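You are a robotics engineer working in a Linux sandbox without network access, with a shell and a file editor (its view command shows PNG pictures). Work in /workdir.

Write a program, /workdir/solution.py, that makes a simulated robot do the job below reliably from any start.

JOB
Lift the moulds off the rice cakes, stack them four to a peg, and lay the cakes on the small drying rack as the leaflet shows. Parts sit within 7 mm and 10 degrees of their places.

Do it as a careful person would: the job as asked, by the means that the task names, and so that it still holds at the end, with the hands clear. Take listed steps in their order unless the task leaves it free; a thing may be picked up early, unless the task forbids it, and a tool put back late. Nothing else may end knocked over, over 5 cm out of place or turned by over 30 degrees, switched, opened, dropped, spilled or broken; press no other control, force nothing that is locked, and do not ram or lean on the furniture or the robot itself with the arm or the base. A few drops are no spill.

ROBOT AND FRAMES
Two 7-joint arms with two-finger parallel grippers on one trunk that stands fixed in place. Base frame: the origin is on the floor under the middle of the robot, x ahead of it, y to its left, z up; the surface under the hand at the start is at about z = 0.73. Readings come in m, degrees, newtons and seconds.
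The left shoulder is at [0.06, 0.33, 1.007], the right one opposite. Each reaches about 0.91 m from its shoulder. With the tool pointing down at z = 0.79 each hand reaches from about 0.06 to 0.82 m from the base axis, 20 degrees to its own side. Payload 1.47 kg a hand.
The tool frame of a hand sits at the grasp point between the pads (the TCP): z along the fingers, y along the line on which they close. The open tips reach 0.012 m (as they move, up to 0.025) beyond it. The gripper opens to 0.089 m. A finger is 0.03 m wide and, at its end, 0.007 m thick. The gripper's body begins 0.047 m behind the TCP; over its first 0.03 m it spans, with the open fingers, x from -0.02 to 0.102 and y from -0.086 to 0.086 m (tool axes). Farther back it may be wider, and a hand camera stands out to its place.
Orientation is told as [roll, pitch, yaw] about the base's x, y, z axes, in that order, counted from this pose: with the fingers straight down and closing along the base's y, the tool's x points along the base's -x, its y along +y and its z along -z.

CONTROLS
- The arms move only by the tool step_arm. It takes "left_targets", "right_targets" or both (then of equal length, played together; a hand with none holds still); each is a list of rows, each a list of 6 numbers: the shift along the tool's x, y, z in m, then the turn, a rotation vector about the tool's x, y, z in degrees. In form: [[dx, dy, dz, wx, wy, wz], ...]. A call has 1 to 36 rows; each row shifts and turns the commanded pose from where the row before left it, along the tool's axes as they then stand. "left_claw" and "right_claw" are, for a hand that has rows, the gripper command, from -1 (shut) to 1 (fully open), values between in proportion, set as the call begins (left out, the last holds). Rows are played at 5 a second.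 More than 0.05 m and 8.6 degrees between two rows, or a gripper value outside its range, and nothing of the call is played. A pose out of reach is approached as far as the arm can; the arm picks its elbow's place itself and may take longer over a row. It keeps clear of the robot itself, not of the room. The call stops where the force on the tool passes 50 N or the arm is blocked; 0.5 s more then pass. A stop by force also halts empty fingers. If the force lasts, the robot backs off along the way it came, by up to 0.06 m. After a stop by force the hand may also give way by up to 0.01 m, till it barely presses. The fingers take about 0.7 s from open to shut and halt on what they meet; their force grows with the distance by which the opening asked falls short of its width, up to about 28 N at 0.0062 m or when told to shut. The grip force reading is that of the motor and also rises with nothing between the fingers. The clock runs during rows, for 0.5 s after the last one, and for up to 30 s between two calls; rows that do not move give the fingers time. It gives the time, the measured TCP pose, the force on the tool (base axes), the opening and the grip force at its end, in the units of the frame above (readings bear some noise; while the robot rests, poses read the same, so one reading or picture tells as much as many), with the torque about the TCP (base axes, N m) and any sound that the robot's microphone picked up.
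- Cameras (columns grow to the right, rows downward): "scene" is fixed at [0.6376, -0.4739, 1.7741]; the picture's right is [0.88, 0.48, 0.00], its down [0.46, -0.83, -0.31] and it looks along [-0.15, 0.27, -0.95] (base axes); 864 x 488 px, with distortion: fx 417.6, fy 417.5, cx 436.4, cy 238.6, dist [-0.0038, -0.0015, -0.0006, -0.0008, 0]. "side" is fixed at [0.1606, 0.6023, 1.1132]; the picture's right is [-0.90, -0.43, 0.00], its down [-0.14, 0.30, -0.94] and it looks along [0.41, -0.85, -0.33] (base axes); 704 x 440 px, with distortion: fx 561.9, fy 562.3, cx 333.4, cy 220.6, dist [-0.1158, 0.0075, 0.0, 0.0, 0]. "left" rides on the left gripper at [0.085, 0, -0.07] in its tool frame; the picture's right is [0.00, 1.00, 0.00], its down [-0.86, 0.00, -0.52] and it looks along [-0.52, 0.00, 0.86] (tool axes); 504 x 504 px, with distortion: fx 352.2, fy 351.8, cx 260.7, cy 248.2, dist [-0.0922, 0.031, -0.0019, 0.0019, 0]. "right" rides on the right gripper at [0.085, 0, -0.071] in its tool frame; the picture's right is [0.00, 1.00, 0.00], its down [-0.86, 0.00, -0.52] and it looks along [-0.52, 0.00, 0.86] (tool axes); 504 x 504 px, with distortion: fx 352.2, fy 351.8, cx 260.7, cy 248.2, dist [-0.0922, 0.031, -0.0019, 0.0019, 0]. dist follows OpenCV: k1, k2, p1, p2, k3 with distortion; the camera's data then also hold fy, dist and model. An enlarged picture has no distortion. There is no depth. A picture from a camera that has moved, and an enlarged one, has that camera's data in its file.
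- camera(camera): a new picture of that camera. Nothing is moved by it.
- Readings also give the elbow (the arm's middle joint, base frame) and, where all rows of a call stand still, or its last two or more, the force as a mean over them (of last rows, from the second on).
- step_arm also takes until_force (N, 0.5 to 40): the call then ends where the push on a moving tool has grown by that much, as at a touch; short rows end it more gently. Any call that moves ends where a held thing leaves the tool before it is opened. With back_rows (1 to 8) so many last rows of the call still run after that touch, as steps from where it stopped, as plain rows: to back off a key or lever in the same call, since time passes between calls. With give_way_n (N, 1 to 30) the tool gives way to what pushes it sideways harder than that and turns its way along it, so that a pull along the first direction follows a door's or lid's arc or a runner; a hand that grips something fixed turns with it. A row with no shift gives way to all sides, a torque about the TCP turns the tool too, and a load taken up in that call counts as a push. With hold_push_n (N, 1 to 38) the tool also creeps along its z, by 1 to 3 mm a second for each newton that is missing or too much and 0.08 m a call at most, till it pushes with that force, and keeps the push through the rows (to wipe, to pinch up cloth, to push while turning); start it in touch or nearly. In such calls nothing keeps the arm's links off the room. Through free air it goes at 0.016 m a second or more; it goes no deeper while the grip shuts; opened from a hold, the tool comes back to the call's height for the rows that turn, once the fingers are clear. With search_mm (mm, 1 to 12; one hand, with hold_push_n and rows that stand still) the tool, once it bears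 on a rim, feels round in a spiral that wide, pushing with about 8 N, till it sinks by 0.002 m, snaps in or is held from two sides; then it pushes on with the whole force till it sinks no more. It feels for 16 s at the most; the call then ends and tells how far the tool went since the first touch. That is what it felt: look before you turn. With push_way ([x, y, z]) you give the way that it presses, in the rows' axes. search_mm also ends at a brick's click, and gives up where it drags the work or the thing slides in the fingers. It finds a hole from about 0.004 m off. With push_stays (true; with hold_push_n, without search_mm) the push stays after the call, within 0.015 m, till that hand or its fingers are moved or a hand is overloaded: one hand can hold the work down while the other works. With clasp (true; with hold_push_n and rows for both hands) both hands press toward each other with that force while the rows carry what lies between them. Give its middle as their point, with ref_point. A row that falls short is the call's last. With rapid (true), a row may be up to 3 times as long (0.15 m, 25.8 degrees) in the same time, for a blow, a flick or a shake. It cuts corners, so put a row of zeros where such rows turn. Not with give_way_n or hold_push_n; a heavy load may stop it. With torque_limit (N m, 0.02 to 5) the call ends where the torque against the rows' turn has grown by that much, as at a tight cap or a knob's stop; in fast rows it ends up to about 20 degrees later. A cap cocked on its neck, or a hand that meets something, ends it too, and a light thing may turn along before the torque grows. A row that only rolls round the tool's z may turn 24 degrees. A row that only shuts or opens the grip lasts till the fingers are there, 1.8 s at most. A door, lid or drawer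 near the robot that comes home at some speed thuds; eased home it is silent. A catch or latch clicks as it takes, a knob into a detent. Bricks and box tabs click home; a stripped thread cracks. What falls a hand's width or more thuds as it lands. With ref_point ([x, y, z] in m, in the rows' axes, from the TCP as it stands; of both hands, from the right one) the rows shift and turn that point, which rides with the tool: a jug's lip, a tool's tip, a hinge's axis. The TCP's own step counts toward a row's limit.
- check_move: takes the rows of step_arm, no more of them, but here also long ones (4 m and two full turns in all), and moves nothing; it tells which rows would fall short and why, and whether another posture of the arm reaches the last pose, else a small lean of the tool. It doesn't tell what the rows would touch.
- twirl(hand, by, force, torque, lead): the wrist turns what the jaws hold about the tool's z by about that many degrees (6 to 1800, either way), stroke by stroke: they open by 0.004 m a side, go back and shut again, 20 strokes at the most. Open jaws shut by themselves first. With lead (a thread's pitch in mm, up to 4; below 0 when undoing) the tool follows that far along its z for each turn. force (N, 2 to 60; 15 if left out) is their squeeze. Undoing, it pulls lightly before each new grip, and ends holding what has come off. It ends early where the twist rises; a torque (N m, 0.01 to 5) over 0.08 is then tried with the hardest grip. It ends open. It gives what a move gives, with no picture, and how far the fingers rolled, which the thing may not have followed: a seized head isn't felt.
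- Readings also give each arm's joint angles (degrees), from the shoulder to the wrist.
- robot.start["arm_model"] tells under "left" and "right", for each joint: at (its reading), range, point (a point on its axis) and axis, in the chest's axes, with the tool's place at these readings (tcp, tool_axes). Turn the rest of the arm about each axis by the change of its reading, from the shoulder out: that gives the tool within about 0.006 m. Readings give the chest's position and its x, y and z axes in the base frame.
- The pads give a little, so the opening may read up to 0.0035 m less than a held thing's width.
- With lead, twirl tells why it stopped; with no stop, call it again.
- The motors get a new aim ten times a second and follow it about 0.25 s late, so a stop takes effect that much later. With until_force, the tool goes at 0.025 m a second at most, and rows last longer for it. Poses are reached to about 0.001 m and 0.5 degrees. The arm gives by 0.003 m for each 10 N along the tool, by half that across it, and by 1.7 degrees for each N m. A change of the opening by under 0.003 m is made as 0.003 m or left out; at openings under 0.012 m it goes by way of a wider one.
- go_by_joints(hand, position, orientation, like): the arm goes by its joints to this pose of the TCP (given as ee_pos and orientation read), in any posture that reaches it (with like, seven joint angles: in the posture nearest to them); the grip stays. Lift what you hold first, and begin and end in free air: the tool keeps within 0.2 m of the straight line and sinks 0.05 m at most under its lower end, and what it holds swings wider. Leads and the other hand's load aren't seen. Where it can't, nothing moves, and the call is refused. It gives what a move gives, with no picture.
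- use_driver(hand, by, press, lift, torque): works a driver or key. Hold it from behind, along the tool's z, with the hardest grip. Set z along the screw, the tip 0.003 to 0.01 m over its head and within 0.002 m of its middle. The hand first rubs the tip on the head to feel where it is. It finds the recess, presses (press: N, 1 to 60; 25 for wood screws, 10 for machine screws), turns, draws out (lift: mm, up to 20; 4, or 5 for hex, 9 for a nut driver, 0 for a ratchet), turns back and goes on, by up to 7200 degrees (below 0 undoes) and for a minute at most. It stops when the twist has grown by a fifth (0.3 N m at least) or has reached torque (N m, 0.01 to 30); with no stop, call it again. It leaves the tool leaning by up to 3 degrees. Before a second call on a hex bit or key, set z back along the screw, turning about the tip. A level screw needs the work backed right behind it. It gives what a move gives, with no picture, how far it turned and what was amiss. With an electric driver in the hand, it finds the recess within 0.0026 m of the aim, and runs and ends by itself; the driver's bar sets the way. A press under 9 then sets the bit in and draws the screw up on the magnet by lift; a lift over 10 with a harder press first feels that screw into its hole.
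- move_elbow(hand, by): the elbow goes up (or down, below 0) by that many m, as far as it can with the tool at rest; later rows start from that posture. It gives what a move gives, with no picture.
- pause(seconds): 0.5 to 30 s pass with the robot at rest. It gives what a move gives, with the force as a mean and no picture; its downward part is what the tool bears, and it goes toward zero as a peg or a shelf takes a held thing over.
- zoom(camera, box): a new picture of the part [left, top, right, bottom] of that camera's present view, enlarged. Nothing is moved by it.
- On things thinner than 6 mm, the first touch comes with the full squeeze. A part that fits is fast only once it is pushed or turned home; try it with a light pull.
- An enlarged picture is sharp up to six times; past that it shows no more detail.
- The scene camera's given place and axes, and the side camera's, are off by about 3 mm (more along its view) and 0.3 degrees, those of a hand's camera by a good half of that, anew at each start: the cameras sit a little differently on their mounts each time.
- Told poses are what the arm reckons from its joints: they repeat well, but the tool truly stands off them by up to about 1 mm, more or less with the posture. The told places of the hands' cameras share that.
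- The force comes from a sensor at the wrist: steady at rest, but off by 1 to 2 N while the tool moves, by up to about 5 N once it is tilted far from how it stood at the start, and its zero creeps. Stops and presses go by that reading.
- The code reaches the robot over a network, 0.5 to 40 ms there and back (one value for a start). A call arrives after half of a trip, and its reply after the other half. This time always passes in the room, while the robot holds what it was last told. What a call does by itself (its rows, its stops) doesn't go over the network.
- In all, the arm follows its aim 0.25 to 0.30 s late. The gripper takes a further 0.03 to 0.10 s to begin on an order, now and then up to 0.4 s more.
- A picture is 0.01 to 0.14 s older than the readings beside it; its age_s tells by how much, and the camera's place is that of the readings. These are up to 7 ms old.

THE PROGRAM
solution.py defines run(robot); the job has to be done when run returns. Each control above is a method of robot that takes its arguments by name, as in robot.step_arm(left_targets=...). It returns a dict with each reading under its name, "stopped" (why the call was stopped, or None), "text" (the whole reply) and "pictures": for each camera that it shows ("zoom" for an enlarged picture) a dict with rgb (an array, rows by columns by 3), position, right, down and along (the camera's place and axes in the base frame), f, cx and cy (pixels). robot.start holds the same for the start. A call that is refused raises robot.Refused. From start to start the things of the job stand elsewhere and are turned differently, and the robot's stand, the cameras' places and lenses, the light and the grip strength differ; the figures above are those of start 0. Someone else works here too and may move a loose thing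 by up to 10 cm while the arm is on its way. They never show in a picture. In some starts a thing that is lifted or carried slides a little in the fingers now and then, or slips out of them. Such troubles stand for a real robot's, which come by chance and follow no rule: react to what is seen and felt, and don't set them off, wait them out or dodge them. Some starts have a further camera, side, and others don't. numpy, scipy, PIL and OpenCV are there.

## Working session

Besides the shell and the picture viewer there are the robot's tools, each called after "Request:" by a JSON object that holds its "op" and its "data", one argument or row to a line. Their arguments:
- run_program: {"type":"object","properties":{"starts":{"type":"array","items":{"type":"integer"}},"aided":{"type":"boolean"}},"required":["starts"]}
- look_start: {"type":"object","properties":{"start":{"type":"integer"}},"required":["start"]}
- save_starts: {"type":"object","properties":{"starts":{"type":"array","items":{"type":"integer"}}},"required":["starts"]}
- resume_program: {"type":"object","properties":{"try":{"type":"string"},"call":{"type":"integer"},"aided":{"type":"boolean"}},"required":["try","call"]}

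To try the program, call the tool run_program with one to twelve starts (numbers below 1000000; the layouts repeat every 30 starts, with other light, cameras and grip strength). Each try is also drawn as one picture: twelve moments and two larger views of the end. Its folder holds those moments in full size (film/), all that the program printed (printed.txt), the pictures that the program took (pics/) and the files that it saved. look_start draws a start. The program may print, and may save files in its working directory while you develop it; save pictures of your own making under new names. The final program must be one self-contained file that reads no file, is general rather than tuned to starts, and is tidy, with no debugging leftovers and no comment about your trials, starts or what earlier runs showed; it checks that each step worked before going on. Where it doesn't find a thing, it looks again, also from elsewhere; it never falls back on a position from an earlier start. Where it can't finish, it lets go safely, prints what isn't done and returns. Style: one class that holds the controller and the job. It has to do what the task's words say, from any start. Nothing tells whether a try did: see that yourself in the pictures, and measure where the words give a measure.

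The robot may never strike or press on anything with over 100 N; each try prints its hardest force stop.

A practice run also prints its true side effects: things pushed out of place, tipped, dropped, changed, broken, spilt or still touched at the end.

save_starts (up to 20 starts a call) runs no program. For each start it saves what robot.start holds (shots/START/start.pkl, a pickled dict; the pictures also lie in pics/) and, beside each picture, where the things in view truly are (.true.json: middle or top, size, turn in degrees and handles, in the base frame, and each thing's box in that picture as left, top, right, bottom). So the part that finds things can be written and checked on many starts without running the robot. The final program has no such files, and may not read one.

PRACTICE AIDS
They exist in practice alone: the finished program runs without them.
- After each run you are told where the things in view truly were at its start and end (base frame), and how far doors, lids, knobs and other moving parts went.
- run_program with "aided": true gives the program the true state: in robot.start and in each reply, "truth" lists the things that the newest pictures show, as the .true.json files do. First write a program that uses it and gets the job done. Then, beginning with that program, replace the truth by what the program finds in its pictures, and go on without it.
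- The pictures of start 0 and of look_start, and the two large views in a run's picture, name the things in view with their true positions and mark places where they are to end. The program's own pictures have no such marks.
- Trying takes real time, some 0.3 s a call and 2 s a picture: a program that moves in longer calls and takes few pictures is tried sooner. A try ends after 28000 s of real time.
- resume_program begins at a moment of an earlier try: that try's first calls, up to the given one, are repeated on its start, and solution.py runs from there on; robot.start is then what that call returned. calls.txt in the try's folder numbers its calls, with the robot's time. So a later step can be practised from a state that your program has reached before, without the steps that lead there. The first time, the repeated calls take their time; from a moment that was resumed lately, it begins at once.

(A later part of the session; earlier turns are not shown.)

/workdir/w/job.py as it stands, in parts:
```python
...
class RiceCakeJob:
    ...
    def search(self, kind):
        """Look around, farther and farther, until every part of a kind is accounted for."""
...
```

Request:
{"op": "run_program", "data": {
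  "starts": [100,101,102,103,104,105,106,107,108,109]
}}

```text
start 100: the program ran to its end; ended at 728 s after 422 calls; force stops 0; side effects: none; picture: runs/020_start100/film.png
truly, at the start (base frame, m): small drying rack middle [0.477, -0.287, 0.776], turned -13.0 degrees; white rice cake middle [0.337, 0.087, 0.742], turned -91.0 degrees; pink rice cake middle [0.335, 0.001, 0.742], turned -24.0 degrees; black rice cake middle [0.423, 0.086, 0.742], turned 43.0 degrees; deep ring mould middle [0.423, 0.086, 0.74], turned -91.0 degrees; white rice cake middle [0.421, 0.0, 0.742], turned 110.0 degrees; deep ring mould middle [0.421, 0.0, 0.74], turned -91.0 degrees; pink rice cake middle [0.509, 0.085, 0.742], turned 177.0 degrees; deep ring mould middle [0.509, 0.085, 0.74], turned -91.0 degrees; black rice cake middle [0.507, -0.001, 0.742], turned -116.0 degrees; deep ring mould middle [0.507, -0.001, 0.74], turned -91.0 degrees; pink rice cake middle [0.359, -0.565, 0.742], turned -54.0 degrees; white rice cake middle [0.35, -0.65, 0.742], turned 13.0 degrees; white rice cake middle [0.445, -0.574, 0.742], turned 80.0 degrees; deep ring mould middle [0.445, -0.574, 0.74], turned -96.0 degrees; black rice cake middle [0.436, -0.659, 0.742], turned 147.0 degrees
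truly, at the end (base frame, m): small drying rack middle [0.477, -0.287, 0.776], turned -13.0 degrees; white rice cake middle [0.421, -0.381, 0.753], turned -133.0 degrees; pink rice cake middle [0.436, -0.313, 0.753], turned -26.0 degrees; black rice cake middle [0.452, -0.245, 0.753], turned 43.0 degrees; deep ring mould middle [0.433, -0.163, 0.756], turned -93.0 degrees; white rice cake middle [0.557, -0.411, 0.753], turned 95.0 degrees; deep ring mould middle [0.569, -0.194, 0.771], turned -89.0 degrees; pink rice cake middle [0.571, -0.343, 0.753], turned 164.0 degrees; deep ring mould middle [0.433, -0.164, 0.771], turned -87.0 degrees; black rice cake middle [0.587, -0.275, 0.753], turned -132.0 degrees; deep ring mould middle [0.569, -0.195, 0.756], turned -90.0 degrees; pink rice cake middle [0.37, -0.298, 0.753], turned -71.0 degrees; white rice cake middle [0.49, -0.398, 0.753], turned -16.0 degrees; white rice cake middle [0.353, -0.367, 0.753], turned 75.0 degrees; deep ring mould middle [0.433, -0.165, 0.801], turned -93.0 degrees; black rice cake middle [0.384, -0.23, 0.753], turned 145.0 degrees
All moulds are stacked and all cakes laid out.

start 101: the program ran to its end; ended at 750 s after 427 calls; force stops 0; side effects: none; picture: runs/020_start101/film.png
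truly, at the start (base frame, m): small drying rack middle [0.609, -0.233, 0.776], turned -85.0 degrees; white rice cake middle [0.458, 0.141, 0.742], turned -95.0 degrees; pink rice cake middle [0.45, 0.056, 0.742], turned -28.0 degrees; black rice cake middle [0.543, 0.134, 0.742], turned 39.0 degrees; deep ring mould middle [0.543, 0.134, 0.74], turned -95.0 degrees; white rice cake middle [0.536, 0.048, 0.742], turned 106.0 degrees; deep ring mould middle [0.536, 0.048, 0.74], turned -95.0 degrees; pink rice cake middle [0.629, 0.126, 0.742], turned 173.0 degrees; deep ring mould middle [0.629, 0.126, 0.74], turned -95.0 degrees; black rice cake middle [0.621, 0.041, 0.742], turned -120.0 degrees; deep ring mould middle [0.621, 0.041, 0.74], turned -95.0 degrees; pink rice cake middle [0.474, -0.493, 0.742], turned -47.0 degrees; white rice cake middle [0.474, -0.579, 0.742], turned 20.0 degrees; white rice cake middle [0.56, -0.492, 0.742], turned 87.0 degrees; deep ring mould middle [0.56, -0.492, 0.74], turned -89.0 degrees; black rice cake middle [0.56, -0.578, 0.742], turned 154.0 degrees
truly, at the end (base frame, m): small drying rack middle [0.609, -0.233, 0.776], turned -85.0 degrees; white rice cake middle [0.498, -0.138, 0.753], turned -91.0 degrees; pink rice cake middle [0.578, -0.272, 0.753], turned -29.0 degrees; black rice cake middle [0.653, -0.335, 0.753], turned 41.0 degrees; deep ring mould middle [0.713, -0.155, 0.801], turned -94.0 degrees; white rice cake middle [0.514, -0.347, 0.753], turned 87.0 degrees; deep ring mould middle [0.712, -0.155, 0.786], turned -97.0 degrees; pink rice cake middle [0.567, -0.131, 0.753], turned -165.0 degrees; deep ring mould middle [0.724, -0.294, 0.756], turned -100.0 degrees; black rice cake middle [0.636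, -0.127, 0.753], turned -104.0 degrees; deep ring mould middle [0.713, -0.154, 0.771], turned -92.0 degrees; pink rice cake middle [0.573, -0.202, 0.753], turned -49.0 degrees; white rice cake middle [0.504, -0.207, 0.753], turned 6.0 degrees; white rice cake middle [0.509, -0.278, 0.753], turned 65.0 degrees; deep ring mould middle [0.725, -0.295, 0.786], turned -92.0 degrees; black rice cake middle [0.643, -0.197, 0.753], turned 127.0 degrees
All moulds are stacked and all cakes laid out.

start 102: the program ran to its end; ended at 755 s after 423 calls; force stops 0; side effects: none; picture: runs/020_start102/film.png
truly, at the start (base frame, m): small drying rack middle [0.63, -0.258, 0.776], turned -88.0 degrees; white rice cake middle [0.466, 0.097, 0.742], turned -91.0 degrees; pink rice cake middle [0.464, 0.011, 0.742], turned -24.0 degrees; black rice cake middle [0.552, 0.095, 0.742], turned 43.0 degrees; deep ring mould middle [0.552, 0.095, 0.74], turned -91.0 degrees; white rice cake middle [0.55, 0.009, 0.742], turned 110.0 degrees; deep ring mould middle [0.55, 0.009, 0.74], turned -91.0 degrees; pink rice cake middle [0.638, 0.093, 0.742], turned 177.0 degrees; deep ring mould middle [0.638, 0.093, 0.74], turned -91.0 degrees; black rice cake middle [0.636, 0.007, 0.742], turned -116.0 degrees; deep ring mould middle [0.636, 0.007, 0.74], turned -91.0 degrees; pink rice cake middle [0.522, -0.514, 0.742], turned -49.0 degrees; white rice cake middle [0.521, -0.6, 0.742], turned 18.0 degrees; white rice cake middle [0.608, -0.515, 0.742], turned 85.0 degrees; deep ring mould middle [0.608, -0.515, 0.74], turned -91.0 degrees; black rice cake middle [0.607, -0.601, 0.742], turned 152.0 degrees
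truly, at the end (base frame, m): small drying rack middle [0.631, -0.258, 0.776], turned -88.0 degrees; white rice cake middle [0.531, -0.297, 0.753], turned -66.0 degrees; pink rice cake middle [0.597, -0.223, 0.753], turned -24.0 degrees; black rice cake middle [0.662, -0.151, 0.753], turned 41.0 degrees; deep ring mould middle [0.737, -0.183, 0.801], turned -97.0 degrees; white rice cake middle [0.534, -0.366, 0.753], turned 169.0 degrees; deep ring mould middle [0.744, -0.324, 0.801], turned -96.0 degrees; pink rice cake middle [0.594, -0.154, 0.753], turned -172.0 degrees; deep ring mould middle [0.742, -0.324, 0.756], turned -106.0 degrees; black rice cake middle [0.67, -0.36, 0.753], turned -67.0 degrees; deep ring mould middle [0.739, -0.183, 0.756], turned -73.0 degrees; pink rice cake middle [0.598, -0.293, 0.753], turned -41.0 degrees; white rice cake middle [0.525, -0.156, 0.753], turned 24.0 degrees; white rice cake middle [0.529, -0.227, 0.753], turned 120.0 degrees; deep ring mould middle [0.739, -0.184, 0.786], turned -97.0 degrees; black rice cake middle [0.666, -0.222, 0.753], turned 123.0 degrees
All moulds are stacked and all cakes laid out.

start 103: the program ran to its end; ended at 757 s after 441 calls; force stops 0; side effects: none; picture: runs/020_start103/film.png
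truly, at the start (base frame, m): small drying rack middle [0.449, -0.238, 0.776], turned -102.0 degrees; white rice cake middle [0.383, 0.171, 0.742], turned -102.0 degrees; pink rice cake middle [0.365, 0.087, 0.742], turned -35.0 degrees; black rice cake middle [0.467, 0.153, 0.742], turned 32.0 degrees; deep ring mould middle [0.467, 0.153, 0.74], turned -102.0 degrees; white rice cake middle [0.449, 0.069, 0.742], turned 99.0 degrees; deep ring mould middle [0.449, 0.069, 0.74], turned -102.0 degrees; pink rice cake middle [0.551, 0.135, 0.742], turned 166.0 degrees; deep ring mould middle [0.551, 0.135, 0.74], turned -102.0 degrees; black rice cake middle [0.533, 0.051, 0.742], turned -127.0 degrees; deep ring mould middle [0.533, 0.051, 0.74], turned -102.0 degrees; pink rice cake middle [0.404, -0.538, 0.742], turned -50.0 degrees; white rice cake middle [0.401, -0.624, 0.742], turned 17.0 degrees; white rice cake middle [0.489, -0.54, 0.742], turned 84.0 degrees; deep ring mould middle [0.489, -0.54, 0.74], turned -92.0 degrees; black rice cake middle [0.487, -0.626, 0.742], turned 151.0 degrees
truly, at the end (base frame, m): small drying rack middle [0.449, -0.238, 0.776], turned -102.0 degrees; white rice cake middle [0.327, -0.321, 0.753], turned -60.0 degrees; pink rice cake middle [0.409, -0.266, 0.753], turned -33.0 degrees; black rice cake middle [0.505, -0.144, 0.753], turned 87.0 degrees; deep ring mould middle [0.542, -0.328, 0.786], turned -99.0 degrees; white rice cake middle [0.356, -0.183, 0.753], turned 72.0 degrees; deep ring mould middle [0.571, -0.192, 0.786], turned -102.0 degrees; pink rice cake middle [0.422, -0.198, 0.753], turned 165.0 degrees; deep ring mould middle [0.571, -0.191, 0.756], turned -115.0 degrees; black rice cake middle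 [0.49, -0.211, 0.753], turned -143.0 degrees; deep ring mould middle [0.543, -0.329, 0.771], turned -96.0 degrees; pink rice cake middle [0.438, -0.129, 0.753], turned -50.0 degrees; white rice cake middle [0.37, -0.116, 0.753], turned -35.0 degrees; white rice cake middle [0.34, -0.253, 0.753], turned 96.0 degrees; deep ring mould middle [0.57, -0.191, 0.771], turned -87.0 degrees; black rice cake middle [0.463, -0.347, 0.753], turned 126.0 degrees
All moulds are stacked and all cakes laid out.

start 104: the program ran to its end; ended at 759 s after 441 calls; force stops 0; side effects: none; picture: runs/020_start104/film.png
truly, at the start (base frame, m): small drying rack middle [0.461, -0.278, 0.776], turned -85.0 degrees; white rice cake middle [0.42, 0.114, 0.742], turned -92.0 degrees; pink rice cake middle [0.417, 0.028, 0.742], turned -25.0 degrees; black rice cake middle [0.506, 0.111, 0.742], turned 42.0 degrees; deep ring mould middle [0.506, 0.111, 0.74], turned -92.0 degrees; white rice cake middle [0.503, 0.025, 0.742], turned 109.0 degrees; deep ring mould middle [0.503, 0.025, 0.74], turned -92.0 degrees; pink rice cake middle [0.592, 0.107, 0.742], turned 176.0 degrees; deep ring mould middle [0.592, 0.107, 0.74], turned -92.0 degrees; black rice cake middle [0.589, 0.021, 0.742], turned -117.0 degrees; deep ring mould middle [0.589, 0.021, 0.74], turned -92.0 degrees; pink rice cake middle [0.354, -0.581, 0.742], turned -41.0 degrees; white rice cake middle [0.364, -0.666, 0.742], turned 26.0 degrees; white rice cake middle [0.439, -0.571, 0.742], turned 93.0 degrees; deep ring mould middle [0.439, -0.571, 0.74], turned -83.0 degrees; black rice cake middle [0.449, -0.656, 0.742], turned 160.0 degrees
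truly, at the end (base frame, m): small drying rack middle [0.461, -0.278, 0.776], turned -85.0 degrees; white rice cake middle [0.368, -0.391, 0.753], turned -87.0 degrees; pink rice cake middle [0.436, -0.384, 0.753], turned -26.0 degrees; black rice cake middle [0.505, -0.379, 0.753], turned 43.0 degrees; deep ring mould middle [0.565, -0.2, 0.801], turned -92.0 degrees; white rice cake middle [0.361, -0.323, 0.753], turned 139.0 degrees; deep ring mould middle [0.566, -0.199, 0.786], turned -94.0 degrees; pink rice cake middle [0.429, -0.315, 0.753], turned 176.0 degrees; deep ring mould middle [0.577, -0.338, 0.756], turned -103.0 degrees; black rice cake middle [0.486, -0.171, 0.753], turned -153.0 degrees; deep ring mould middle [0.577, -0.339, 0.771], turned -89.0 degrees; pink rice cake middle [0.424, -0.245, 0.753], turned -41.0 degrees; white rice cake middle [0.349, -0.183, 0.753], turned 25.0 degrees; white rice cake middle [0.355, -0.251, 0.753], turned 127.0 degrees; deep ring mould middle [0.576, -0.34, 0.801], turned -89.0 degrees; black rice cake middle [0.493, -0.241, 0.753], turned 122.0 degrees
All moulds are stacked and all cakes laid out.

start 105: the program ran to its end; ended at 732 s after 420 calls; force stops 0; side effects: none; picture: runs/020_start105/film.png
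truly, at the start (base frame, m): small drying rack middle [0.511, -0.244, 0.776], turned -88.0 degrees; white rice cake middle [0.457, 0.172, 0.742], turned -96.0 degrees; pink rice cake middle [0.448, 0.086, 0.742], turned -29.0 degrees; black rice cake middle [0.542, 0.163, 0.742], turned 38.0 degrees; deep ring mould middle [0.542, 0.163, 0.74], turned -96.0 degrees; white rice cake middle [0.534, 0.078, 0.742], turned 105.0 degrees; deep ring mould middle [0.534, 0.078, 0.74], turned -96.0 degrees; pink rice cake middle [0.628, 0.155, 0.742], turned 172.0 degrees; deep ring mould middle [0.628, 0.155, 0.74], turned -96.0 degrees; black rice cake middle [0.619, 0.069, 0.742], turned -121.0 degrees; deep ring mould middle [0.619, 0.069, 0.74], turned -96.0 degrees; pink rice cake middle [0.452, -0.528, 0.742], turned -49.0 degrees; white rice cake middle [0.45, -0.614, 0.742], turned 18.0 degrees; white rice cake middle [0.538, -0.53, 0.742], turned 85.0 degrees; deep ring mould middle [0.538, -0.53, 0.74], turned -91.0 degrees; black rice cake middle [0.536, -0.616, 0.742], turned 152.0 degrees
truly, at the end (base frame, m): small drying rack middle [0.511, -0.244, 0.776], turned -88.0 degrees; white rice cake middle [0.408, -0.142, 0.753], turned -52.0 degrees; pink rice cake middle [0.478, -0.28, 0.753], turned -32.0 degrees; black rice cake middle [0.549, -0.348, 0.753], turned 43.0 degrees; deep ring mould middle [0.62, -0.171, 0.786], turned -96.0 degrees; white rice cake middle [0.407, -0.212, 0.753], turned 83.0 degrees; deep ring mould middle [0.623, -0.312, 0.801], turned -97.0 degrees; pink rice cake middle [0.478, -0.21, 0.753], turned 174.0 degrees; deep ring mould middle [0.618, -0.172, 0.756], turned -105.0 degrees; black rice cake middle [0.543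, -0.137, 0.753], turned -165.0 degrees; deep ring mould middle [0.621, -0.17, 0.771], turned -107.0 degrees; pink rice cake middle [0.481, -0.349, 0.753], turned -55.0 degrees; white rice cake middle [0.408, -0.281, 0.753], turned 38.0 degrees; white rice cake middle [0.413, -0.352, 0.753], turned 142.0 degrees; deep ring mould middle [0.62, -0.171, 0.801], turned -90.0 degrees; black rice cake middle [0.547, -0.278, 0.753], turned 107.0 degrees
All moulds are stacked and all cakes laid out.

start 106: the program ran to its end; ended at 731 s after 422 calls; force stops 0; side effects: none; picture: runs/020_start106/film.png
truly, at the start (base frame, m): small drying rack middle [0.481, -0.239, 0.776], turned -91.0 degrees; white rice cake middle [0.416, 0.164, 0.742], turned -100.0 degrees; pink rice cake middle [0.401, 0.08, 0.742], turned -33.0 degrees; black rice cake middle [0.5, 0.15, 0.742], turned 34.0 degrees; deep ring mould middle [0.5, 0.15, 0.74], turned -100.0 degrees; white rice cake middle [0.486, 0.065, 0.742], turned 101.0 degrees; deep ring mould middle [0.486, 0.065, 0.74], turned -100.0 degrees; pink rice cake middle [0.585, 0.135, 0.742], turned 168.0 degrees; deep ring mould middle [0.585, 0.135, 0.74], turned -100.0 degrees; black rice cake middle [0.571, 0.051, 0.742], turned -125.0 degrees; deep ring mould middle [0.571, 0.051, 0.74], turned -100.0 degrees; pink rice cake middle [0.396, -0.527, 0.742], turned -52.0 degrees; white rice cake middle [0.391, -0.613, 0.742], turned 15.0 degrees; white rice cake middle [0.482, -0.533, 0.742], turned 82.0 degrees; deep ring mould middle [0.482, -0.533, 0.74], turned -94.0 degrees; black rice cake middle [0.476, -0.619, 0.742], turned 149.0 degrees
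truly, at the end (base frame, m): small drying rack middle [0.481, -0.239, 0.776], turned -91.0 degrees; white rice cake middle [0.377, -0.202, 0.753], turned -112.0 degrees; pink rice cake middle [0.446, -0.202, 0.753], turned -35.0 degrees; black rice cake middle [0.514, -0.342, 0.753], turned 37.0 degrees; deep ring mould middle [0.592, -0.171, 0.786], turned -100.0 degrees; white rice cake middle [0.377, -0.271, 0.753], turned 85.0 degrees; deep ring mould middle [0.59, -0.31, 0.771], turned -103.0 degrees; pink rice cake middle [0.448, -0.134, 0.753], turned 154.0 degrees; deep ring mould middle [0.593, -0.171, 0.756], turned -101.0 degrees; black rice cake middle [0.518, -0.133, 0.753], turned -108.0 degrees; deep ring mould middle [0.592, -0.169, 0.771], turned -98.0 degrees; pink rice cake middle [0.446, -0.272, 0.753], turned -50.0 degrees; white rice cake middle [0.377, -0.34, 0.753], turned 60.0 degrees; white rice cake middle [0.376, -0.131, 0.753], turned 35.0 degrees; deep ring mould middle [0.59, -0.312, 0.786], turned -96.0 degrees; black rice cake middle [0.514, -0.203, 0.753], turned 117.0 degrees
All moulds are stacked and all cakes laid out.

start 107: the program ran to its end; ended at 780 s after 442 calls; force stops 0; side effects: none; picture: runs/020_start107/film.png
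truly, at the start (base frame, m): small drying rack middle [0.545, -0.159, 0.776], turned -86.0 degrees; white rice cake middle [0.453, 0.2, 0.742], turned -94.0 degrees; pink rice cake middle [0.446, 0.114, 0.742], turned -27.0 degrees; black rice cake middle [0.538, 0.193, 0.742], turned 40.0 degrees; deep ring mould middle [0.538, 0.193, 0.74], turned -94.0 degrees; white rice cake middle [0.532, 0.107, 0.742], turned 107.0 degrees; deep ring mould middle [0.532, 0.107, 0.74], turned -94.0 degrees; pink rice cake middle [0.624, 0.187, 0.742], turned 174.0 degrees; deep ring mould middle [0.624, 0.187, 0.74], turned -94.0 degrees; black rice cake middle [0.618, 0.101, 0.742], turned -119.0 degrees; deep ring mould middle [0.618, 0.101, 0.74], turned -94.0 degrees; pink rice cake middle [0.475, -0.444, 0.742], turned -55.0 degrees; white rice cake middle [0.464, -0.53, 0.742], turned 12.0 degrees; white rice cake middle [0.56, -0.455, 0.742], turned 79.0 degrees; deep ring mould middle [0.56, -0.455, 0.74], turned -97.0 degrees; black rice cake middle [0.55, -0.54, 0.742], turned 146.0 degrees
truly, at the end (base frame, m): small drying rack middle [0.545, -0.159, 0.776], turned -86.0 degrees; white rice cake middle [0.445, -0.202, 0.753], turned -100.0 degrees; pink rice cake middle [0.503, -0.058, 0.753], turned -29.0 degrees; black rice cake middle [0.578, -0.122, 0.753], turned 38.0 degrees; deep ring mould middle [0.66, -0.221, 0.771], turned -47.0 degrees; white rice cake middle [0.441, -0.132, 0.753], turned 134.0 degrees; deep ring mould middle [0.659, -0.221, 0.786], turned -97.0 degrees; pink rice cake middle [0.509, -0.126, 0.753], turned 173.0 degrees; deep ring mould middle [0.65, -0.081, 0.756], turned -159.0 degrees; black rice cake middle [0.571,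 -0.053, 0.753], turned -157.0 degrees; deep ring mould middle [0.65, -0.081, 0.771], turned -94.0 degrees; pink rice cake middle [0.513, -0.196, 0.753], turned -76.0 degrees; white rice cake middle [0.435, -0.062, 0.753], turned 22.0 degrees; white rice cake middle [0.452, -0.271, 0.753], turned 139.0 degrees; deep ring mould middle [0.651, -0.082, 0.786], turned -98.0 degrees; black rice cake middle [0.582, -0.191, 0.753], turned 110.0 degrees
All moulds are stacked and all cakes laid out.

start 108: the program ran to its end; ended at 721 s after 418 calls; force stops 0; side effects: none; picture: runs/020_start108/film.png
truly, at the start (base frame, m): small drying rack middle [0.545, -0.223, 0.776], turned -85.0 degrees; white rice cake middle [0.434, 0.182, 0.742], turned -104.0 degrees; pink rice cake middle [0.412, 0.099, 0.742], turned -37.0 degrees; black rice cake middle [0.517, 0.161, 0.742], turned 30.0 degrees; deep ring mould middle [0.517, 0.161, 0.74], turned -104.0 degrees; white rice cake middle [0.496, 0.077, 0.742], turned 97.0 degrees; deep ring mould middle [0.496, 0.077, 0.74], turned -104.0 degrees; pink rice cake middle [0.6, 0.139, 0.742], turned 164.0 degrees; deep ring mould middle [0.6, 0.139, 0.74], turned -104.0 degrees; black rice cake middle [0.579, 0.056, 0.742], turned -129.0 degrees; deep ring mould middle [0.579, 0.056, 0.74], turned -104.0 degrees; pink rice cake middle [0.427, -0.532, 0.742], turned -36.0 degrees; white rice cake middle [0.445, -0.616, 0.742], turned 31.0 degrees; white rice cake middle [0.511, -0.514, 0.742], turned 98.0 degrees; deep ring mould middle [0.511, -0.514, 0.74], turned -78.0 degrees; black rice cake middle [0.529, -0.598, 0.742], turned 165.0 degrees
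truly, at the end (base frame, m): small drying rack middle [0.545, -0.223, 0.776], turned -85.0 degrees; white rice cake middle [0.435, -0.127, 0.753], turned -84.0 degrees; pink rice cake middle [0.51, -0.191, 0.753], turned -39.0 degrees; black rice cake middle [0.571, -0.115, 0.753], turned -3.0 degrees; deep ring mould middle [0.65, -0.143, 0.786], turned -103.0 degrees; white rice cake middle [0.439, -0.196, 0.753], turned 86.0 degrees; deep ring mould middle [0.648, -0.144, 0.801], turned -107.0 degrees; pink rice cake middle [0.502, -0.12, 0.753], turned 161.0 degrees; deep ring mould middle [0.647, -0.144, 0.756], turned -104.0 degrees; black rice cake middle [0.576, -0.184, 0.753], turned -128.0 degrees; deep ring mould middle [0.661, -0.283, 0.771], turned -107.0 degrees; pink rice cake middle [0.519, -0.329, 0.753], turned -29.0 degrees; white rice cake middle [0.452, -0.336, 0.753], turned -16.0 degrees; white rice cake middle [0.447, -0.266, 0.753], turned 114.0 degrees; deep ring mould middle [0.661, -0.284, 0.801], turned -82.0 degrees; black rice cake middle [0.583, -0.254, 0.753], turned -180.0 degrees
All moulds are stacked and all cakes laid out.

start 109: the program ran to its end; ended at 724 s after 422 calls; force stops 0; side effects: none; picture: runs/020_start109/film.png
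truly, at the start (base frame, m): small drying rack middle [0.404, -0.238, 0.776], turned -92.0 degrees; white rice cake middle [0.346, 0.114, 0.742], turned -93.0 degrees; pink rice cake middle [0.341, 0.028, 0.742], turned -26.0 degrees; black rice cake middle [0.432, 0.109, 0.742], turned 41.0 degrees; deep ring mould middle [0.432, 0.109, 0.74], turned -93.0 degrees; white rice cake middle [0.427, 0.023, 0.742], turned 108.0 degrees; deep ring mould middle [0.427, 0.023, 0.74], turned -93.0 degrees; pink rice cake middle [0.518, 0.104, 0.742], turned 175.0 degrees; deep ring mould middle [0.518, 0.104, 0.74], turned -93.0 degrees; black rice cake middle [0.513, 0.018, 0.742], turned -118.0 degrees; deep ring mould middle [0.513, 0.018, 0.74], turned -93.0 degrees; pink rice cake middle [0.317, -0.506, 0.742], turned -49.0 degrees; white rice cake middle [0.315, -0.592, 0.742], turned 18.0 degrees; white rice cake middle [0.403, -0.508, 0.742], turned 85.0 degrees; deep ring mould middle [0.403, -0.508, 0.74], turned -91.0 degrees; black rice cake middle [0.401, -0.594, 0.742], turned 152.0 degrees
truly, at the end (base frame, m): small drying rack middle [0.404, -0.238, 0.776], turned -92.0 degrees; white rice cake middle [0.3, -0.268, 0.753], turned -117.0 degrees; pink rice cake middle [0.371, -0.202, 0.753], turned -26.0 degrees; black rice cake middle [0.435, -0.341, 0.753], turned 41.0 degrees; deep ring mould middle [0.517, -0.173, 0.801], turned -93.0 degrees; white rice cake middle [0.306, -0.127, 0.753], turned 110.0 degrees; deep ring mould middle [0.517, -0.172, 0.786], turned -95.0 degrees; pink rice cake middle [0.37, -0.271, 0.753], turned 172.0 degrees; deep ring mould middle [0.512, -0.312, 0.771], turned -97.0 degrees; black rice cake middle [0.443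, -0.133, 0.753], turned -114.0 degrees; deep ring mould middle [0.517, -0.171, 0.756], turned -74.0 degrees; pink rice cake middle [0.374, -0.133, 0.753], turned -58.0 degrees; white rice cake middle [0.303, -0.198, 0.753], turned 39.0 degrees; white rice cake middle [0.3, -0.337, 0.753], turned 133.0 degrees; deep ring mould middle [0.512, -0.312, 0.801], turned -92.0 degrees; black rice cake middle [0.436, -0.272, 0.753], turned 102.0 degrees
All moulds are stacked and all cakes laid out.
```

```bash
cd /workdir; ls runs/020_start100 runs/020_start100/pics | head -30; ls runs/020_start100/pics | wc -l; cat runs/020_start100/printed.txt; head -5 runs/020_start100/calls.txt | cut -c1-250; du -sh runs; df -h . | tail -1
```

```text
runs/020_start100:
calls.txt
film
film.png
pics
printed.txt
solution.py

runs/020_start100/pics:
000_left.json
000_left.png
000_right.json
000_right.png
000_scene.json
000_scene.png
000_side.json
000_side.png
001_scene.json
001_scene.png
003_left.json
003_left.png
006_left.json
006_left.png
008_left.json
008_left.png
013_right.json
013_right.png
016_right.json
016_right.png
020_right.json
258
All moulds are stacked and all cakes laid out.
1 0.1 s camera
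2 2.7 s step_arm
3 2.7 s camera
4 6.2 s step_arm
5 6.2 s camera
5.2G	runs
/dev/vda        252G  6.9G   75G   9% /
```

View /workdir/runs/020_start102/film.png

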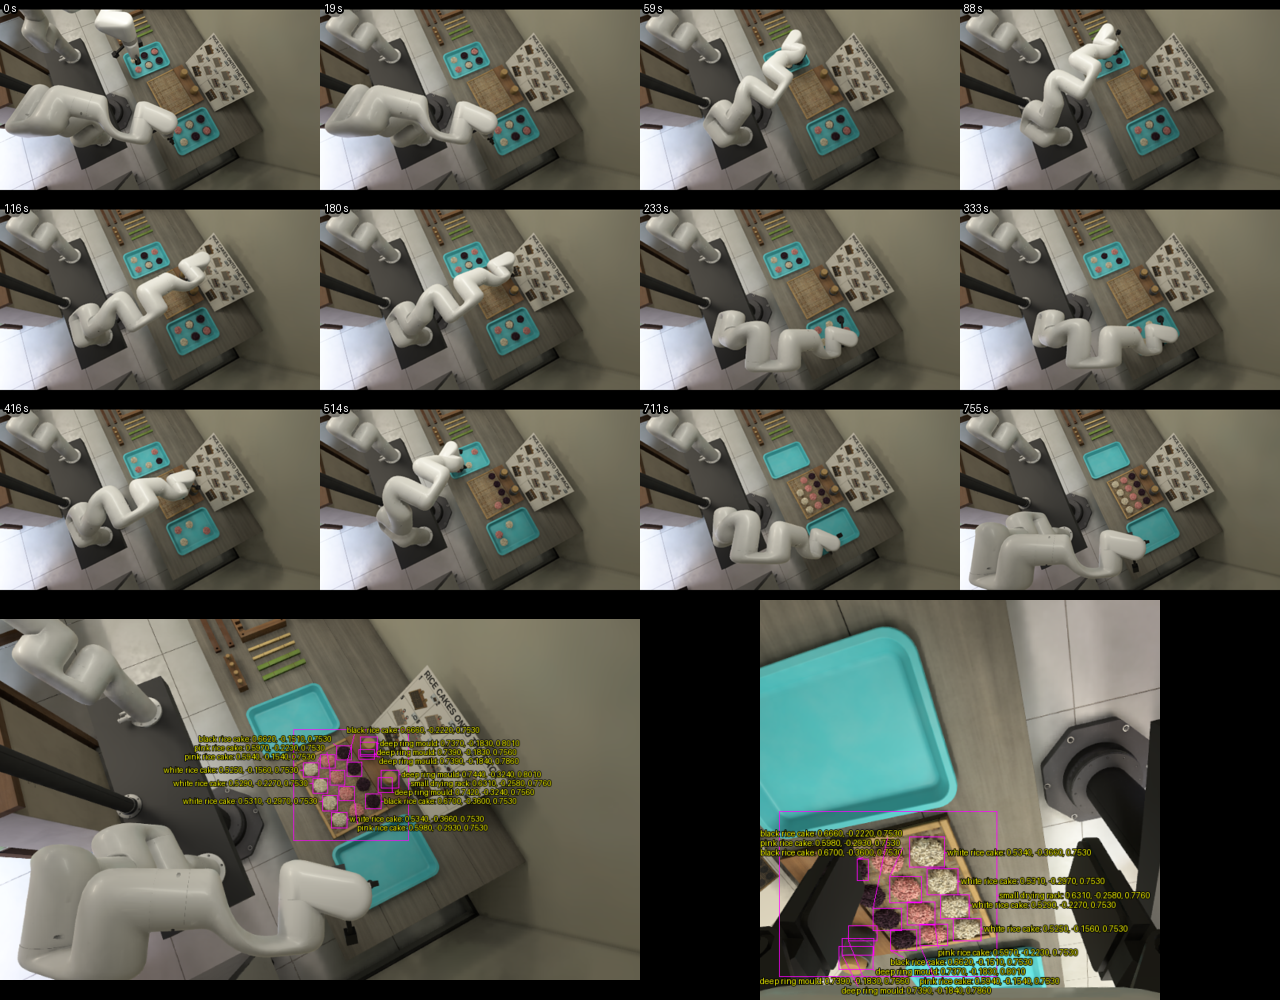

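```bash
cd /workdir/w; cat > chk.py <<'E'
import sys,numpy as np
ROW=dict(b=34.5,p=-34.5,w=-104); COL=np.array([-104.5,-35,35,104.5])
for l in open(sys.argv[1]):
    n,r,*parts=l.strip().split(';'); x,y,a=map(float,r.split()); a=np.radians(a); R=np.array([[np.cos(a),-np.sin(a)],[np.sin(a),np.cos(a)]]); C=[];M=[];used=set()
    for p in parts:
        k,*v=p.split(); v=np.array(v,float); q=(v[:2]-(x,y))@R
        if k=='m': M.append(np.hypot(abs(q[0])-70,q[1]-110)); key=(q[0]>0,v[2]); assert v[2] in (756,771,786,801)
        else: c=abs(COL-q[0]).argmin(); C.append(np.hypot(q[0]-COL[c],q[1]-ROW[k])); key=(k,c)
        assert key not in used; used.add(key)
    print(n,len(C),'cakes max %.1f'%max(C),len(M),'moulds max %.1f'%max(M))
E
cat > e020.txt <<'E'
100;477 -287 -13;w 421 -381;p 436 -313;b 452 -245;m 433 -163 756;w 557 -411;m 569 -194 771;p 571 -343;m 433 -164 771;b 587 -275;m 569 -195 756;p 370 -298;w 490 -398;w 353 -367;m 433 -165 801;b 384 -230
101;609 -233 -85;w 498 -138;p 578 -272;b 653 -335;m 713 -155 801;w 514 -347;m 712 -155 786;p 567 -131;m 724 -294 756;b 636 -127;m 713 -154 771;p 573 -202;w 504 -207;w 509 -278;m 725 -295 786;b 643 -197
102;631 -258 -88;w 531 -297;p 597 -223;b 662 -151;m 737 -183 801;w 534 -366;m 744 -324 801;p 594 -154;m 742 -324 756;b 670 -360;m 739 -183 756;p 598 -293;w 525 -156;w 529 -227;m 739 -184 786;b 666 -222
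103;449 -238 -102;w 327 -321;p 409 -266;b 505 -144;m 542 -328 786;w 356 -183;m 571 -192 786;p 422 -198;m 571 -191 756;b 490 -211;m 543 -329 771;p 438 -129;w 370 -116;w 340 -253;m 570 -191 771;b 463 -347
104;461 -278 -85;w 368 -391;p 436 -384;b 505 -379;m 565 -200 801;w 361 -323;m 566 -199 786;p 429 -315;m 577 -338 756;b 486 -171;m 577 -339 771;p 424 -245;w 349 -183;w 355 -251;m 576 -340 801;b 493 -241
105;511 -244 -88;w 408 -142;p 478 -280;b 549 -348;m 620 -171 786;w 407 -212;m 623 -312 801;p 478 -210;m 618 -172 756;b 543 -137;m 621 -170 771;p 481 -349;w 408 -281;w 413 -352;m 620 -171 801;b 547 -278
106;481 -239 -91;w 377 -202;p 446 -202;b 514 -342;m 592 -171 786;w 377 -271;m 590 -310 771;p 448 -134;m 593 -171 756;b 518 -133;m 592 -169 771;p 446 -272;w 377 -340;w 376 -131;m 590 -312 786;b 514 -203
107;545 -159 -86;w 445 -202;p 503 -58;b 578 -122;m 660 -221 771;w 441 -132;m 659 -221 786;p 509 -126;m 650 -81 756;b 571 -53;m 650 -81 771;p 513 -196;w 435 -62;w 452 -271;m 651 -82 786;b 582 -191
108;545 -223 -85;w 435 -127;p 510 -191;b 571 -115;m 650 -143 786;w 439 -196;m 648 -144 801;p 502 -120;m 647 -144 756;b 576 -184;m 661 -283 771;p 519 -329;w 452 -336;w 447 -266;m 661 -284 801;b 583 -254
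109;404 -238 -92;w 300 -268;p 371 -202;b 435 -341;m 517 -173 801;w 306 -127;m 517 -172 786;p 370 -271;m 512 -312 771;b 443 -133;m 517 -171 756;p 374 -133;w 303 -198;w 300 -337;m 512 -312 801;b 436 -272
E
python chk.py e020.txt
cat > ends.py <<'E'
"""per try: the last plan view of the rack and both side views of the pegs"""
import sys,glob,cv2,numpy as np
T=[]
for d in sorted(glob.glob(f'/workdir/runs/{sys.argv[1]}_start*')):
    F=sorted(glob.glob(d+'/pics/*.png'),key=lambda f:int(f.split('/')[-1].split('_')[0]))
    a,b,c=(cv2.imread(f) for f in F[-5:-2]); r=lambda m,s:cv2.resize(m,s,interpolation=cv2.INTER_AREA)
    t=np.vstack([r(a[:420,42:462],(400,400)),np.hstack([r(m[20:300,140:380],(200,233)) for m in (b,c)])]); cv2.putText(t,d.split('start')[1],(4,22),0,.8,(0,255,255),2); T.append(t)
n=int(sys.argv[2]); T+=[T[0]*0]*(-len(T)%n); cv2.imwrite('/tmp/a.png',np.vstack([np.hstack(T[k:k+n]) for k in range(0,len(T),n)]))
E
python ends.py 020 5
```

```text
100 10 cakes max 2.9 5 moulds max 1.8
101 10 cakes max 3.3 5 moulds max 1.9
102 10 cakes max 3.3 5 moulds max 1.9
103 10 cakes max 2.8 5 moulds max 1.8
104 10 cakes max 1.5 5 moulds max 2.0
105 10 cakes max 4.7 5 moulds max 2.5
106 10 cakes max 3.3 5 moulds max 1.9
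107 10 cakes max 3.5 5 moulds max 1.3
108 10 cakes max 2.9 5 moulds max 1.7
109 10 cakes max 4.0 5 moulds max 1.3
```

View /tmp/a.png

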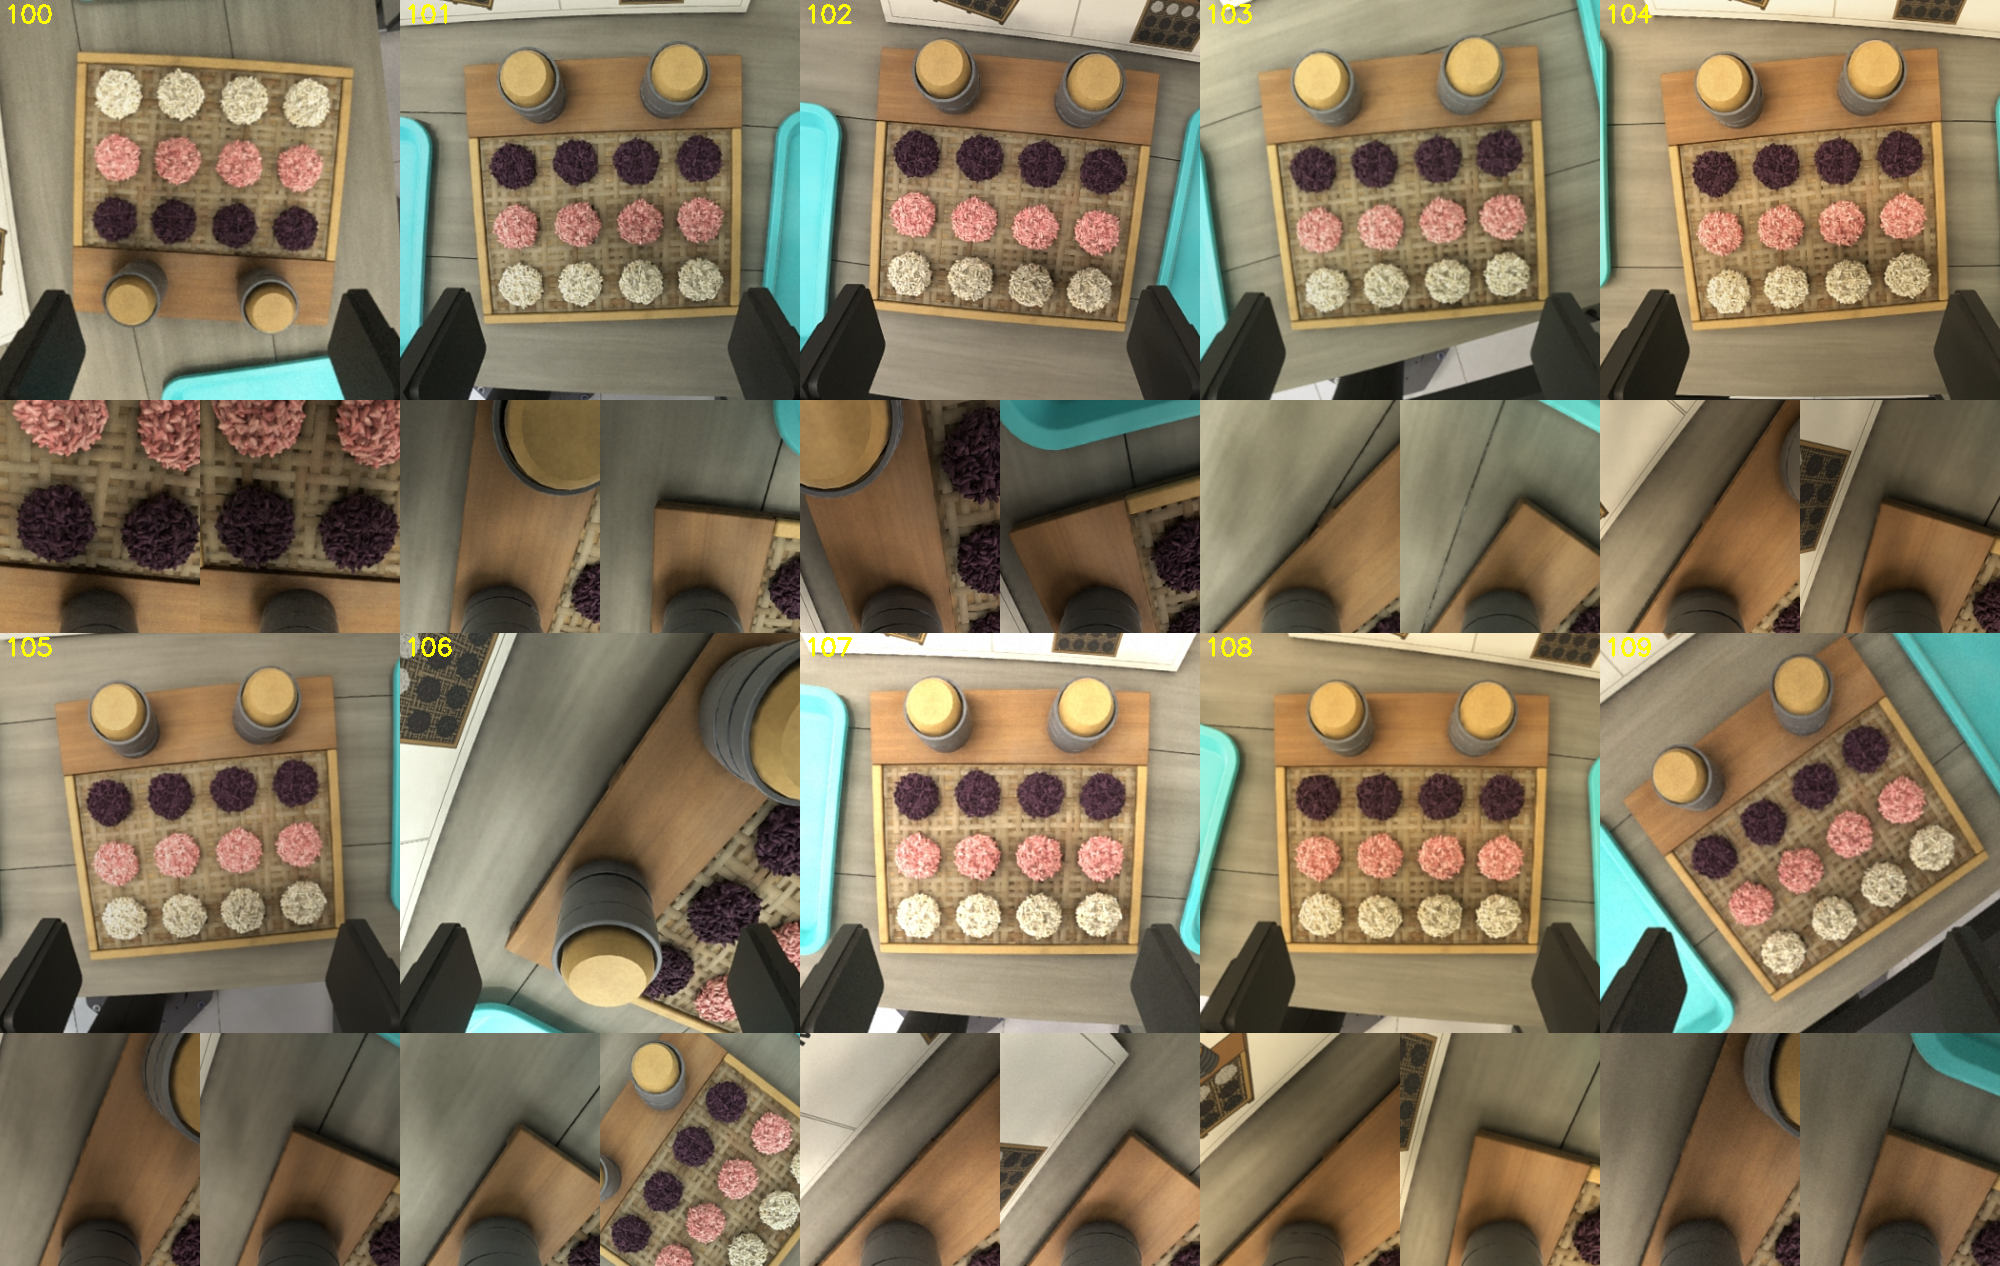

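```bash
cd /workdir/w; cat > u40.py <<'E'
import re,glob,numpy as np
np.set_printoptions(precision=1,suppress=True,linewidth=200)
R=[]
num=lambda s:np.array([float(x) for x in re.findall(r'-?\d+\.?\d*',s)])
for d in sorted(glob.glob('/workdir/runs/01[345789]_start*')):
    cur=None
    for l in open(d+'/log.txt'):
        if l.startswith('TRANSFER'): cur=dict(run=d[14:],kind=l.split()[1],tilt=num(re.search(r'pose \[(.*?)\]',l)[1])[4],hand=[],again=0,slot=l.split('slot')[1].split('t=')[0].strip())
        elif cur and 'true-in-hand' in l and cur['kind'][:4] in l: cur['hand'].append(num(re.search(r'\[(.*?)\]',l)[1]))
        elif cur and 'PICK err' in l: cur['pick']=num(l.split('final')[1])
        elif cur and 'RESULT' in l:
            a=[np.array(eval(x)) for x in re.findall(r'array\((\[.*?\])\)',l)]
            if len(a)==2 and 'true [(' in l and 'seen [a' in l: R.append(dict(cur,seen=a[0],true=a[1]))
T=np.array([np.linalg.norm(r['true']) for r in R]); S=np.array([np.linalg.norm(r['seen']) for r in R]); D=np.array([np.linalg.norm(r['seen']-r['true']) for r in R])
print(len(R),'true',np.percentile(T,[50,90,97,99]),'seen',np.percentile(S,[50,90,97,99]),'diff',np.percentile(D,[50,90,97,99,100]),[(t,int((S>t).sum())) for t in (3,3.5,4,4.5)])
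for r in R:
    if np.linalg.norm(r['true'])>3.6: print(r['run'],r['kind'],r['slot'],'tilt',r['tilt'],'pick',r.get('pick'),'hand',r['hand'][:1],r['hand'][-1:],'seen',r['seen'],'true',r['true'])
E
python u40.py
```

```text
432 true [1.5 3.2 4.2 5.3] seen [1.3 2.5 3.1 3.8] diff [1.3 2.6 3.2 3.6 5.5] [(3, 18), (3.5, 9), (4, 3), (4.5, 1)]
013_start10 pink [-0.035 -0.035] tilt 0.0 pick [-1.3  0.9] hand [array([ 0. ,  1. , 15.9])] [array([-0.7,  0.1, 16.2])] seen [-1.9 -0.8] true [-1.3 -3.7]
013_start10 pink [ 0.035 -0.035] tilt 0.0 pick [-0.9  0.8] hand [array([-0.5,  0.4, 22.6])] [array([-1. ,  0.5, 22.8])] seen [-0.7 -2.6] true [-1.3 -4.9]
013_start10 white [ 0.035 -0.104] tilt 0.0 pick [-2.8  0.7] hand [array([-1.9,  0.9, 15.4])] [array([-2.4,  0.7, 15.9])] seen [-0.8 -1.6] true [-0.6 -5.1]
013_start10 white [ 0.104 -0.104] tilt 0.0 pick [0.1 0.8] hand [array([-0.4,  0.2, 16.4])] [array([-0.7,  0.5, 16. ])] seen [-0.3 -1.2] true [ 0.5 -4.1]
013_start11 black [-0.035  0.035] tilt 0.0 pick [1.6 2.6] hand [array([-4.4,  0.6, 15.4])] [array([-4.5,  0.3, 15.9])] seen [ 0.1 -1.1] true [ 2.6 -2.8]
013_start11 white [ 0.035 -0.104] tilt 0.0 pick [0.1 3.1] hand [array([-1.9,  0.5, 17.7])] [array([-1.6, -0.1, 17.6])] seen [ 0.1 -2. ] true [ 3.5 -1.2]
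013_start11 black [-0.035  0.035] tilt 0.0 pick [-0.8  0.2] hand [] [] seen [ 1.1 -0.9] true [ 2.6 -2.8]
013_start11 black [-0.035  0.035] tilt -4.0 pick [-2.4 -0.1] hand [] [] seen [-0.2 -3.7] true [ 2.6 -2.8]
013_start11 black [-0.035  0.035] tilt 0.0 pick [-1.1  2.4] hand [] [] seen [-0.4 -1.1] true [ 2.6 -2.8]
013_start11 black [-0.035  0.035] tilt -4.0 pick [-2.4  1. ] hand [] [] seen [-0.3 -3.7] true [ 2.6 -2.8]
013_start11 black [-0.035  0.035] tilt 0.0 pick [-1.   2.2] hand [] [] seen [-0.3 -1.1] true [ 2.6 -2.8]
013_start15 pink [ 0.104 -0.035] tilt 0.0 pick [1.8 3.4] hand [array([-4. ,  0.3, 15.9])] [array([-4. ,  0.6, 16.5])] seen [ 1.6 -0.3] true [ 4.3 -2.3]
013_start9 black [-0.104  0.035] tilt 0.0 pick [0.6 1.4] hand [array([-2.4,  0.5, 17.2])] [array([-2.5,  0.8, 17.1])] seen [1.7 0.5] true [ 3.9 -1.2]
013_start9 black [0.104 0.035] tilt 4.0 pick [1.4 2.2] hand [array([-2.4,  0.8, 16.5])] [array([-2.7,  0.7, 16.7])] seen [0.8 0.9] true [ 0.2 -3.6]
014_start19 pink [-0.104 -0.035] tilt 0.0 pick [ 0.2 -1.4] hand [array([ 1.8,  0.5, 18.1])] [array([ 2.1,  0.4, 17.8])] seen [-0.3  2.7] true [-0.5  3.8]
014_start22 black [-0.035  0.035] tilt 0.0 pick [ 1.  -2.7] hand [array([-0.4, -0.7, 16.1])] [array([-0.7,  0.1, 16.6])] seen [1.6 1.8] true [ 5.3 -0.3]
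014_start22 black [-0.104  0.035] tilt 0.0 pick [-0.7 -0.8] hand [array([-0.1, -0.2, 16.9])] [array([-0.9,  0.4, 16.7])] seen [0.2 0.8] true [ 3.6 -0.4]
015_start22 black [0.104 0.035] tilt 0.0 pick [ 1.3 -1.4] hand [array([ 0.8, -0.5, 16.3])] [array([ 0.4, -0.2, 15.9])] seen [2.6 2.2] true [3.3 2.1]
015_start26 black [0.104 0.035] tilt -4.0 pick [-4.7  3.7] hand [array([ 4.5,  0.7, 10.8])] [array([ 4.9,  0.2, 10.3])] seen [-5.   6.1] true [-4.   4.6]
015_start26 white [ 0.104 -0.104] tilt 0.0 pick [-1.7  1.7] hand [array([ 4.1, -0.2, 17.5])] [array([ 4. , -0.8, 17. ])] seen [-1.   4.3] true [0.5 7.1]
015_start26 white [ 0.104 -0.104] tilt 4.0 pick [-7.2  1.1] hand [] [] seen [-0.7  1.7] true [0.5 7.1]
015_start28 white [ 0.035 -0.104] tilt 0.0 pick [-0.3  2.4] hand [array([ 1.7, -1.6, 18. ])] [array([ 2.3, -1.6, 18.9])] seen [-0.6  3.7] true [0.7 4.6]
017_start27 white [-0.104 -0.104] tilt 0.0 pick [-0.1 -5.1] hand [array([ 4.4,  0.3, 17.7])] [array([ 4.7, -0.4, 17.5])] seen [1.2 0.3] true [1.9 3.7]
017_start3 white [-0.035 -0.104] tilt 0.0 pick [-1.2  2.7] hand [array([ 3.3, -0.1, 17. ])] [array([ 3.7,  0.3, 16.6])] seen [-1.1  3.6] true [1.6 3.7]
018_start15 white [ 0.035 -0.104] tilt 0.0 pick [-0.5  4. ] hand [array([ 3.3,  1.2, 16.8])] [array([ 3.9,  1. , 16.5])] seen [-2.1  2.8] true [-1.5  3.8]
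018_start15 white [-0.104 -0.104] tilt 0.0 pick [-3.   2.4] hand [array([ 3.4,  1.3, 18. ])] [array([ 3.2,  0.3, 18.2])] seen [-2.4  1.9] true [-2.1  3.7]
018_start7 white [-0.035 -0.104] tilt -4.0 pick [-1.3  2.1] hand [array([ 2.2, -0.3, 19. ])] [array([ 2.8,  0.2, 17.8])] seen [-1.8  2. ] true [-0.3  3.9]
019_start15 pink [ 0.035 -0.035] tilt 0.0 pick [-2.  -1.1] hand [array([ 1.2,  0.4, 17.1])] [array([ 1.9,  0.8, 17.1])] seen [0.1 2.5] true [-3.1  3.4]
019_start15 white [-0.104 -0.104] tilt 0.0 pick [-2.7  2.2] hand [array([ 1.8,  0.9, 16. ])] [array([ 1.5,  1.1, 16.3])] seen [-1.7  1.7] true [-1.   4.6]
019_start4 pink [-0.104 -0.035] tilt 0.0 pick [ 0.4 -5.8] hand [array([ 6.7,  0.6, 17.3])] [array([ 6.4, -0.5, 18.1])] seen [ 2.9 -3.3] true [ 5.9 -4.4]
019_start4 pink [-0.104 -0.035] tilt 0.0 pick [-2.   3.2] hand [array([ 2.7, -0.7, 16.2])] [array([ 2.5, -0.1, 16.1])] seen [ 0.1 -2. ] true [-2.1 -3.6]
```

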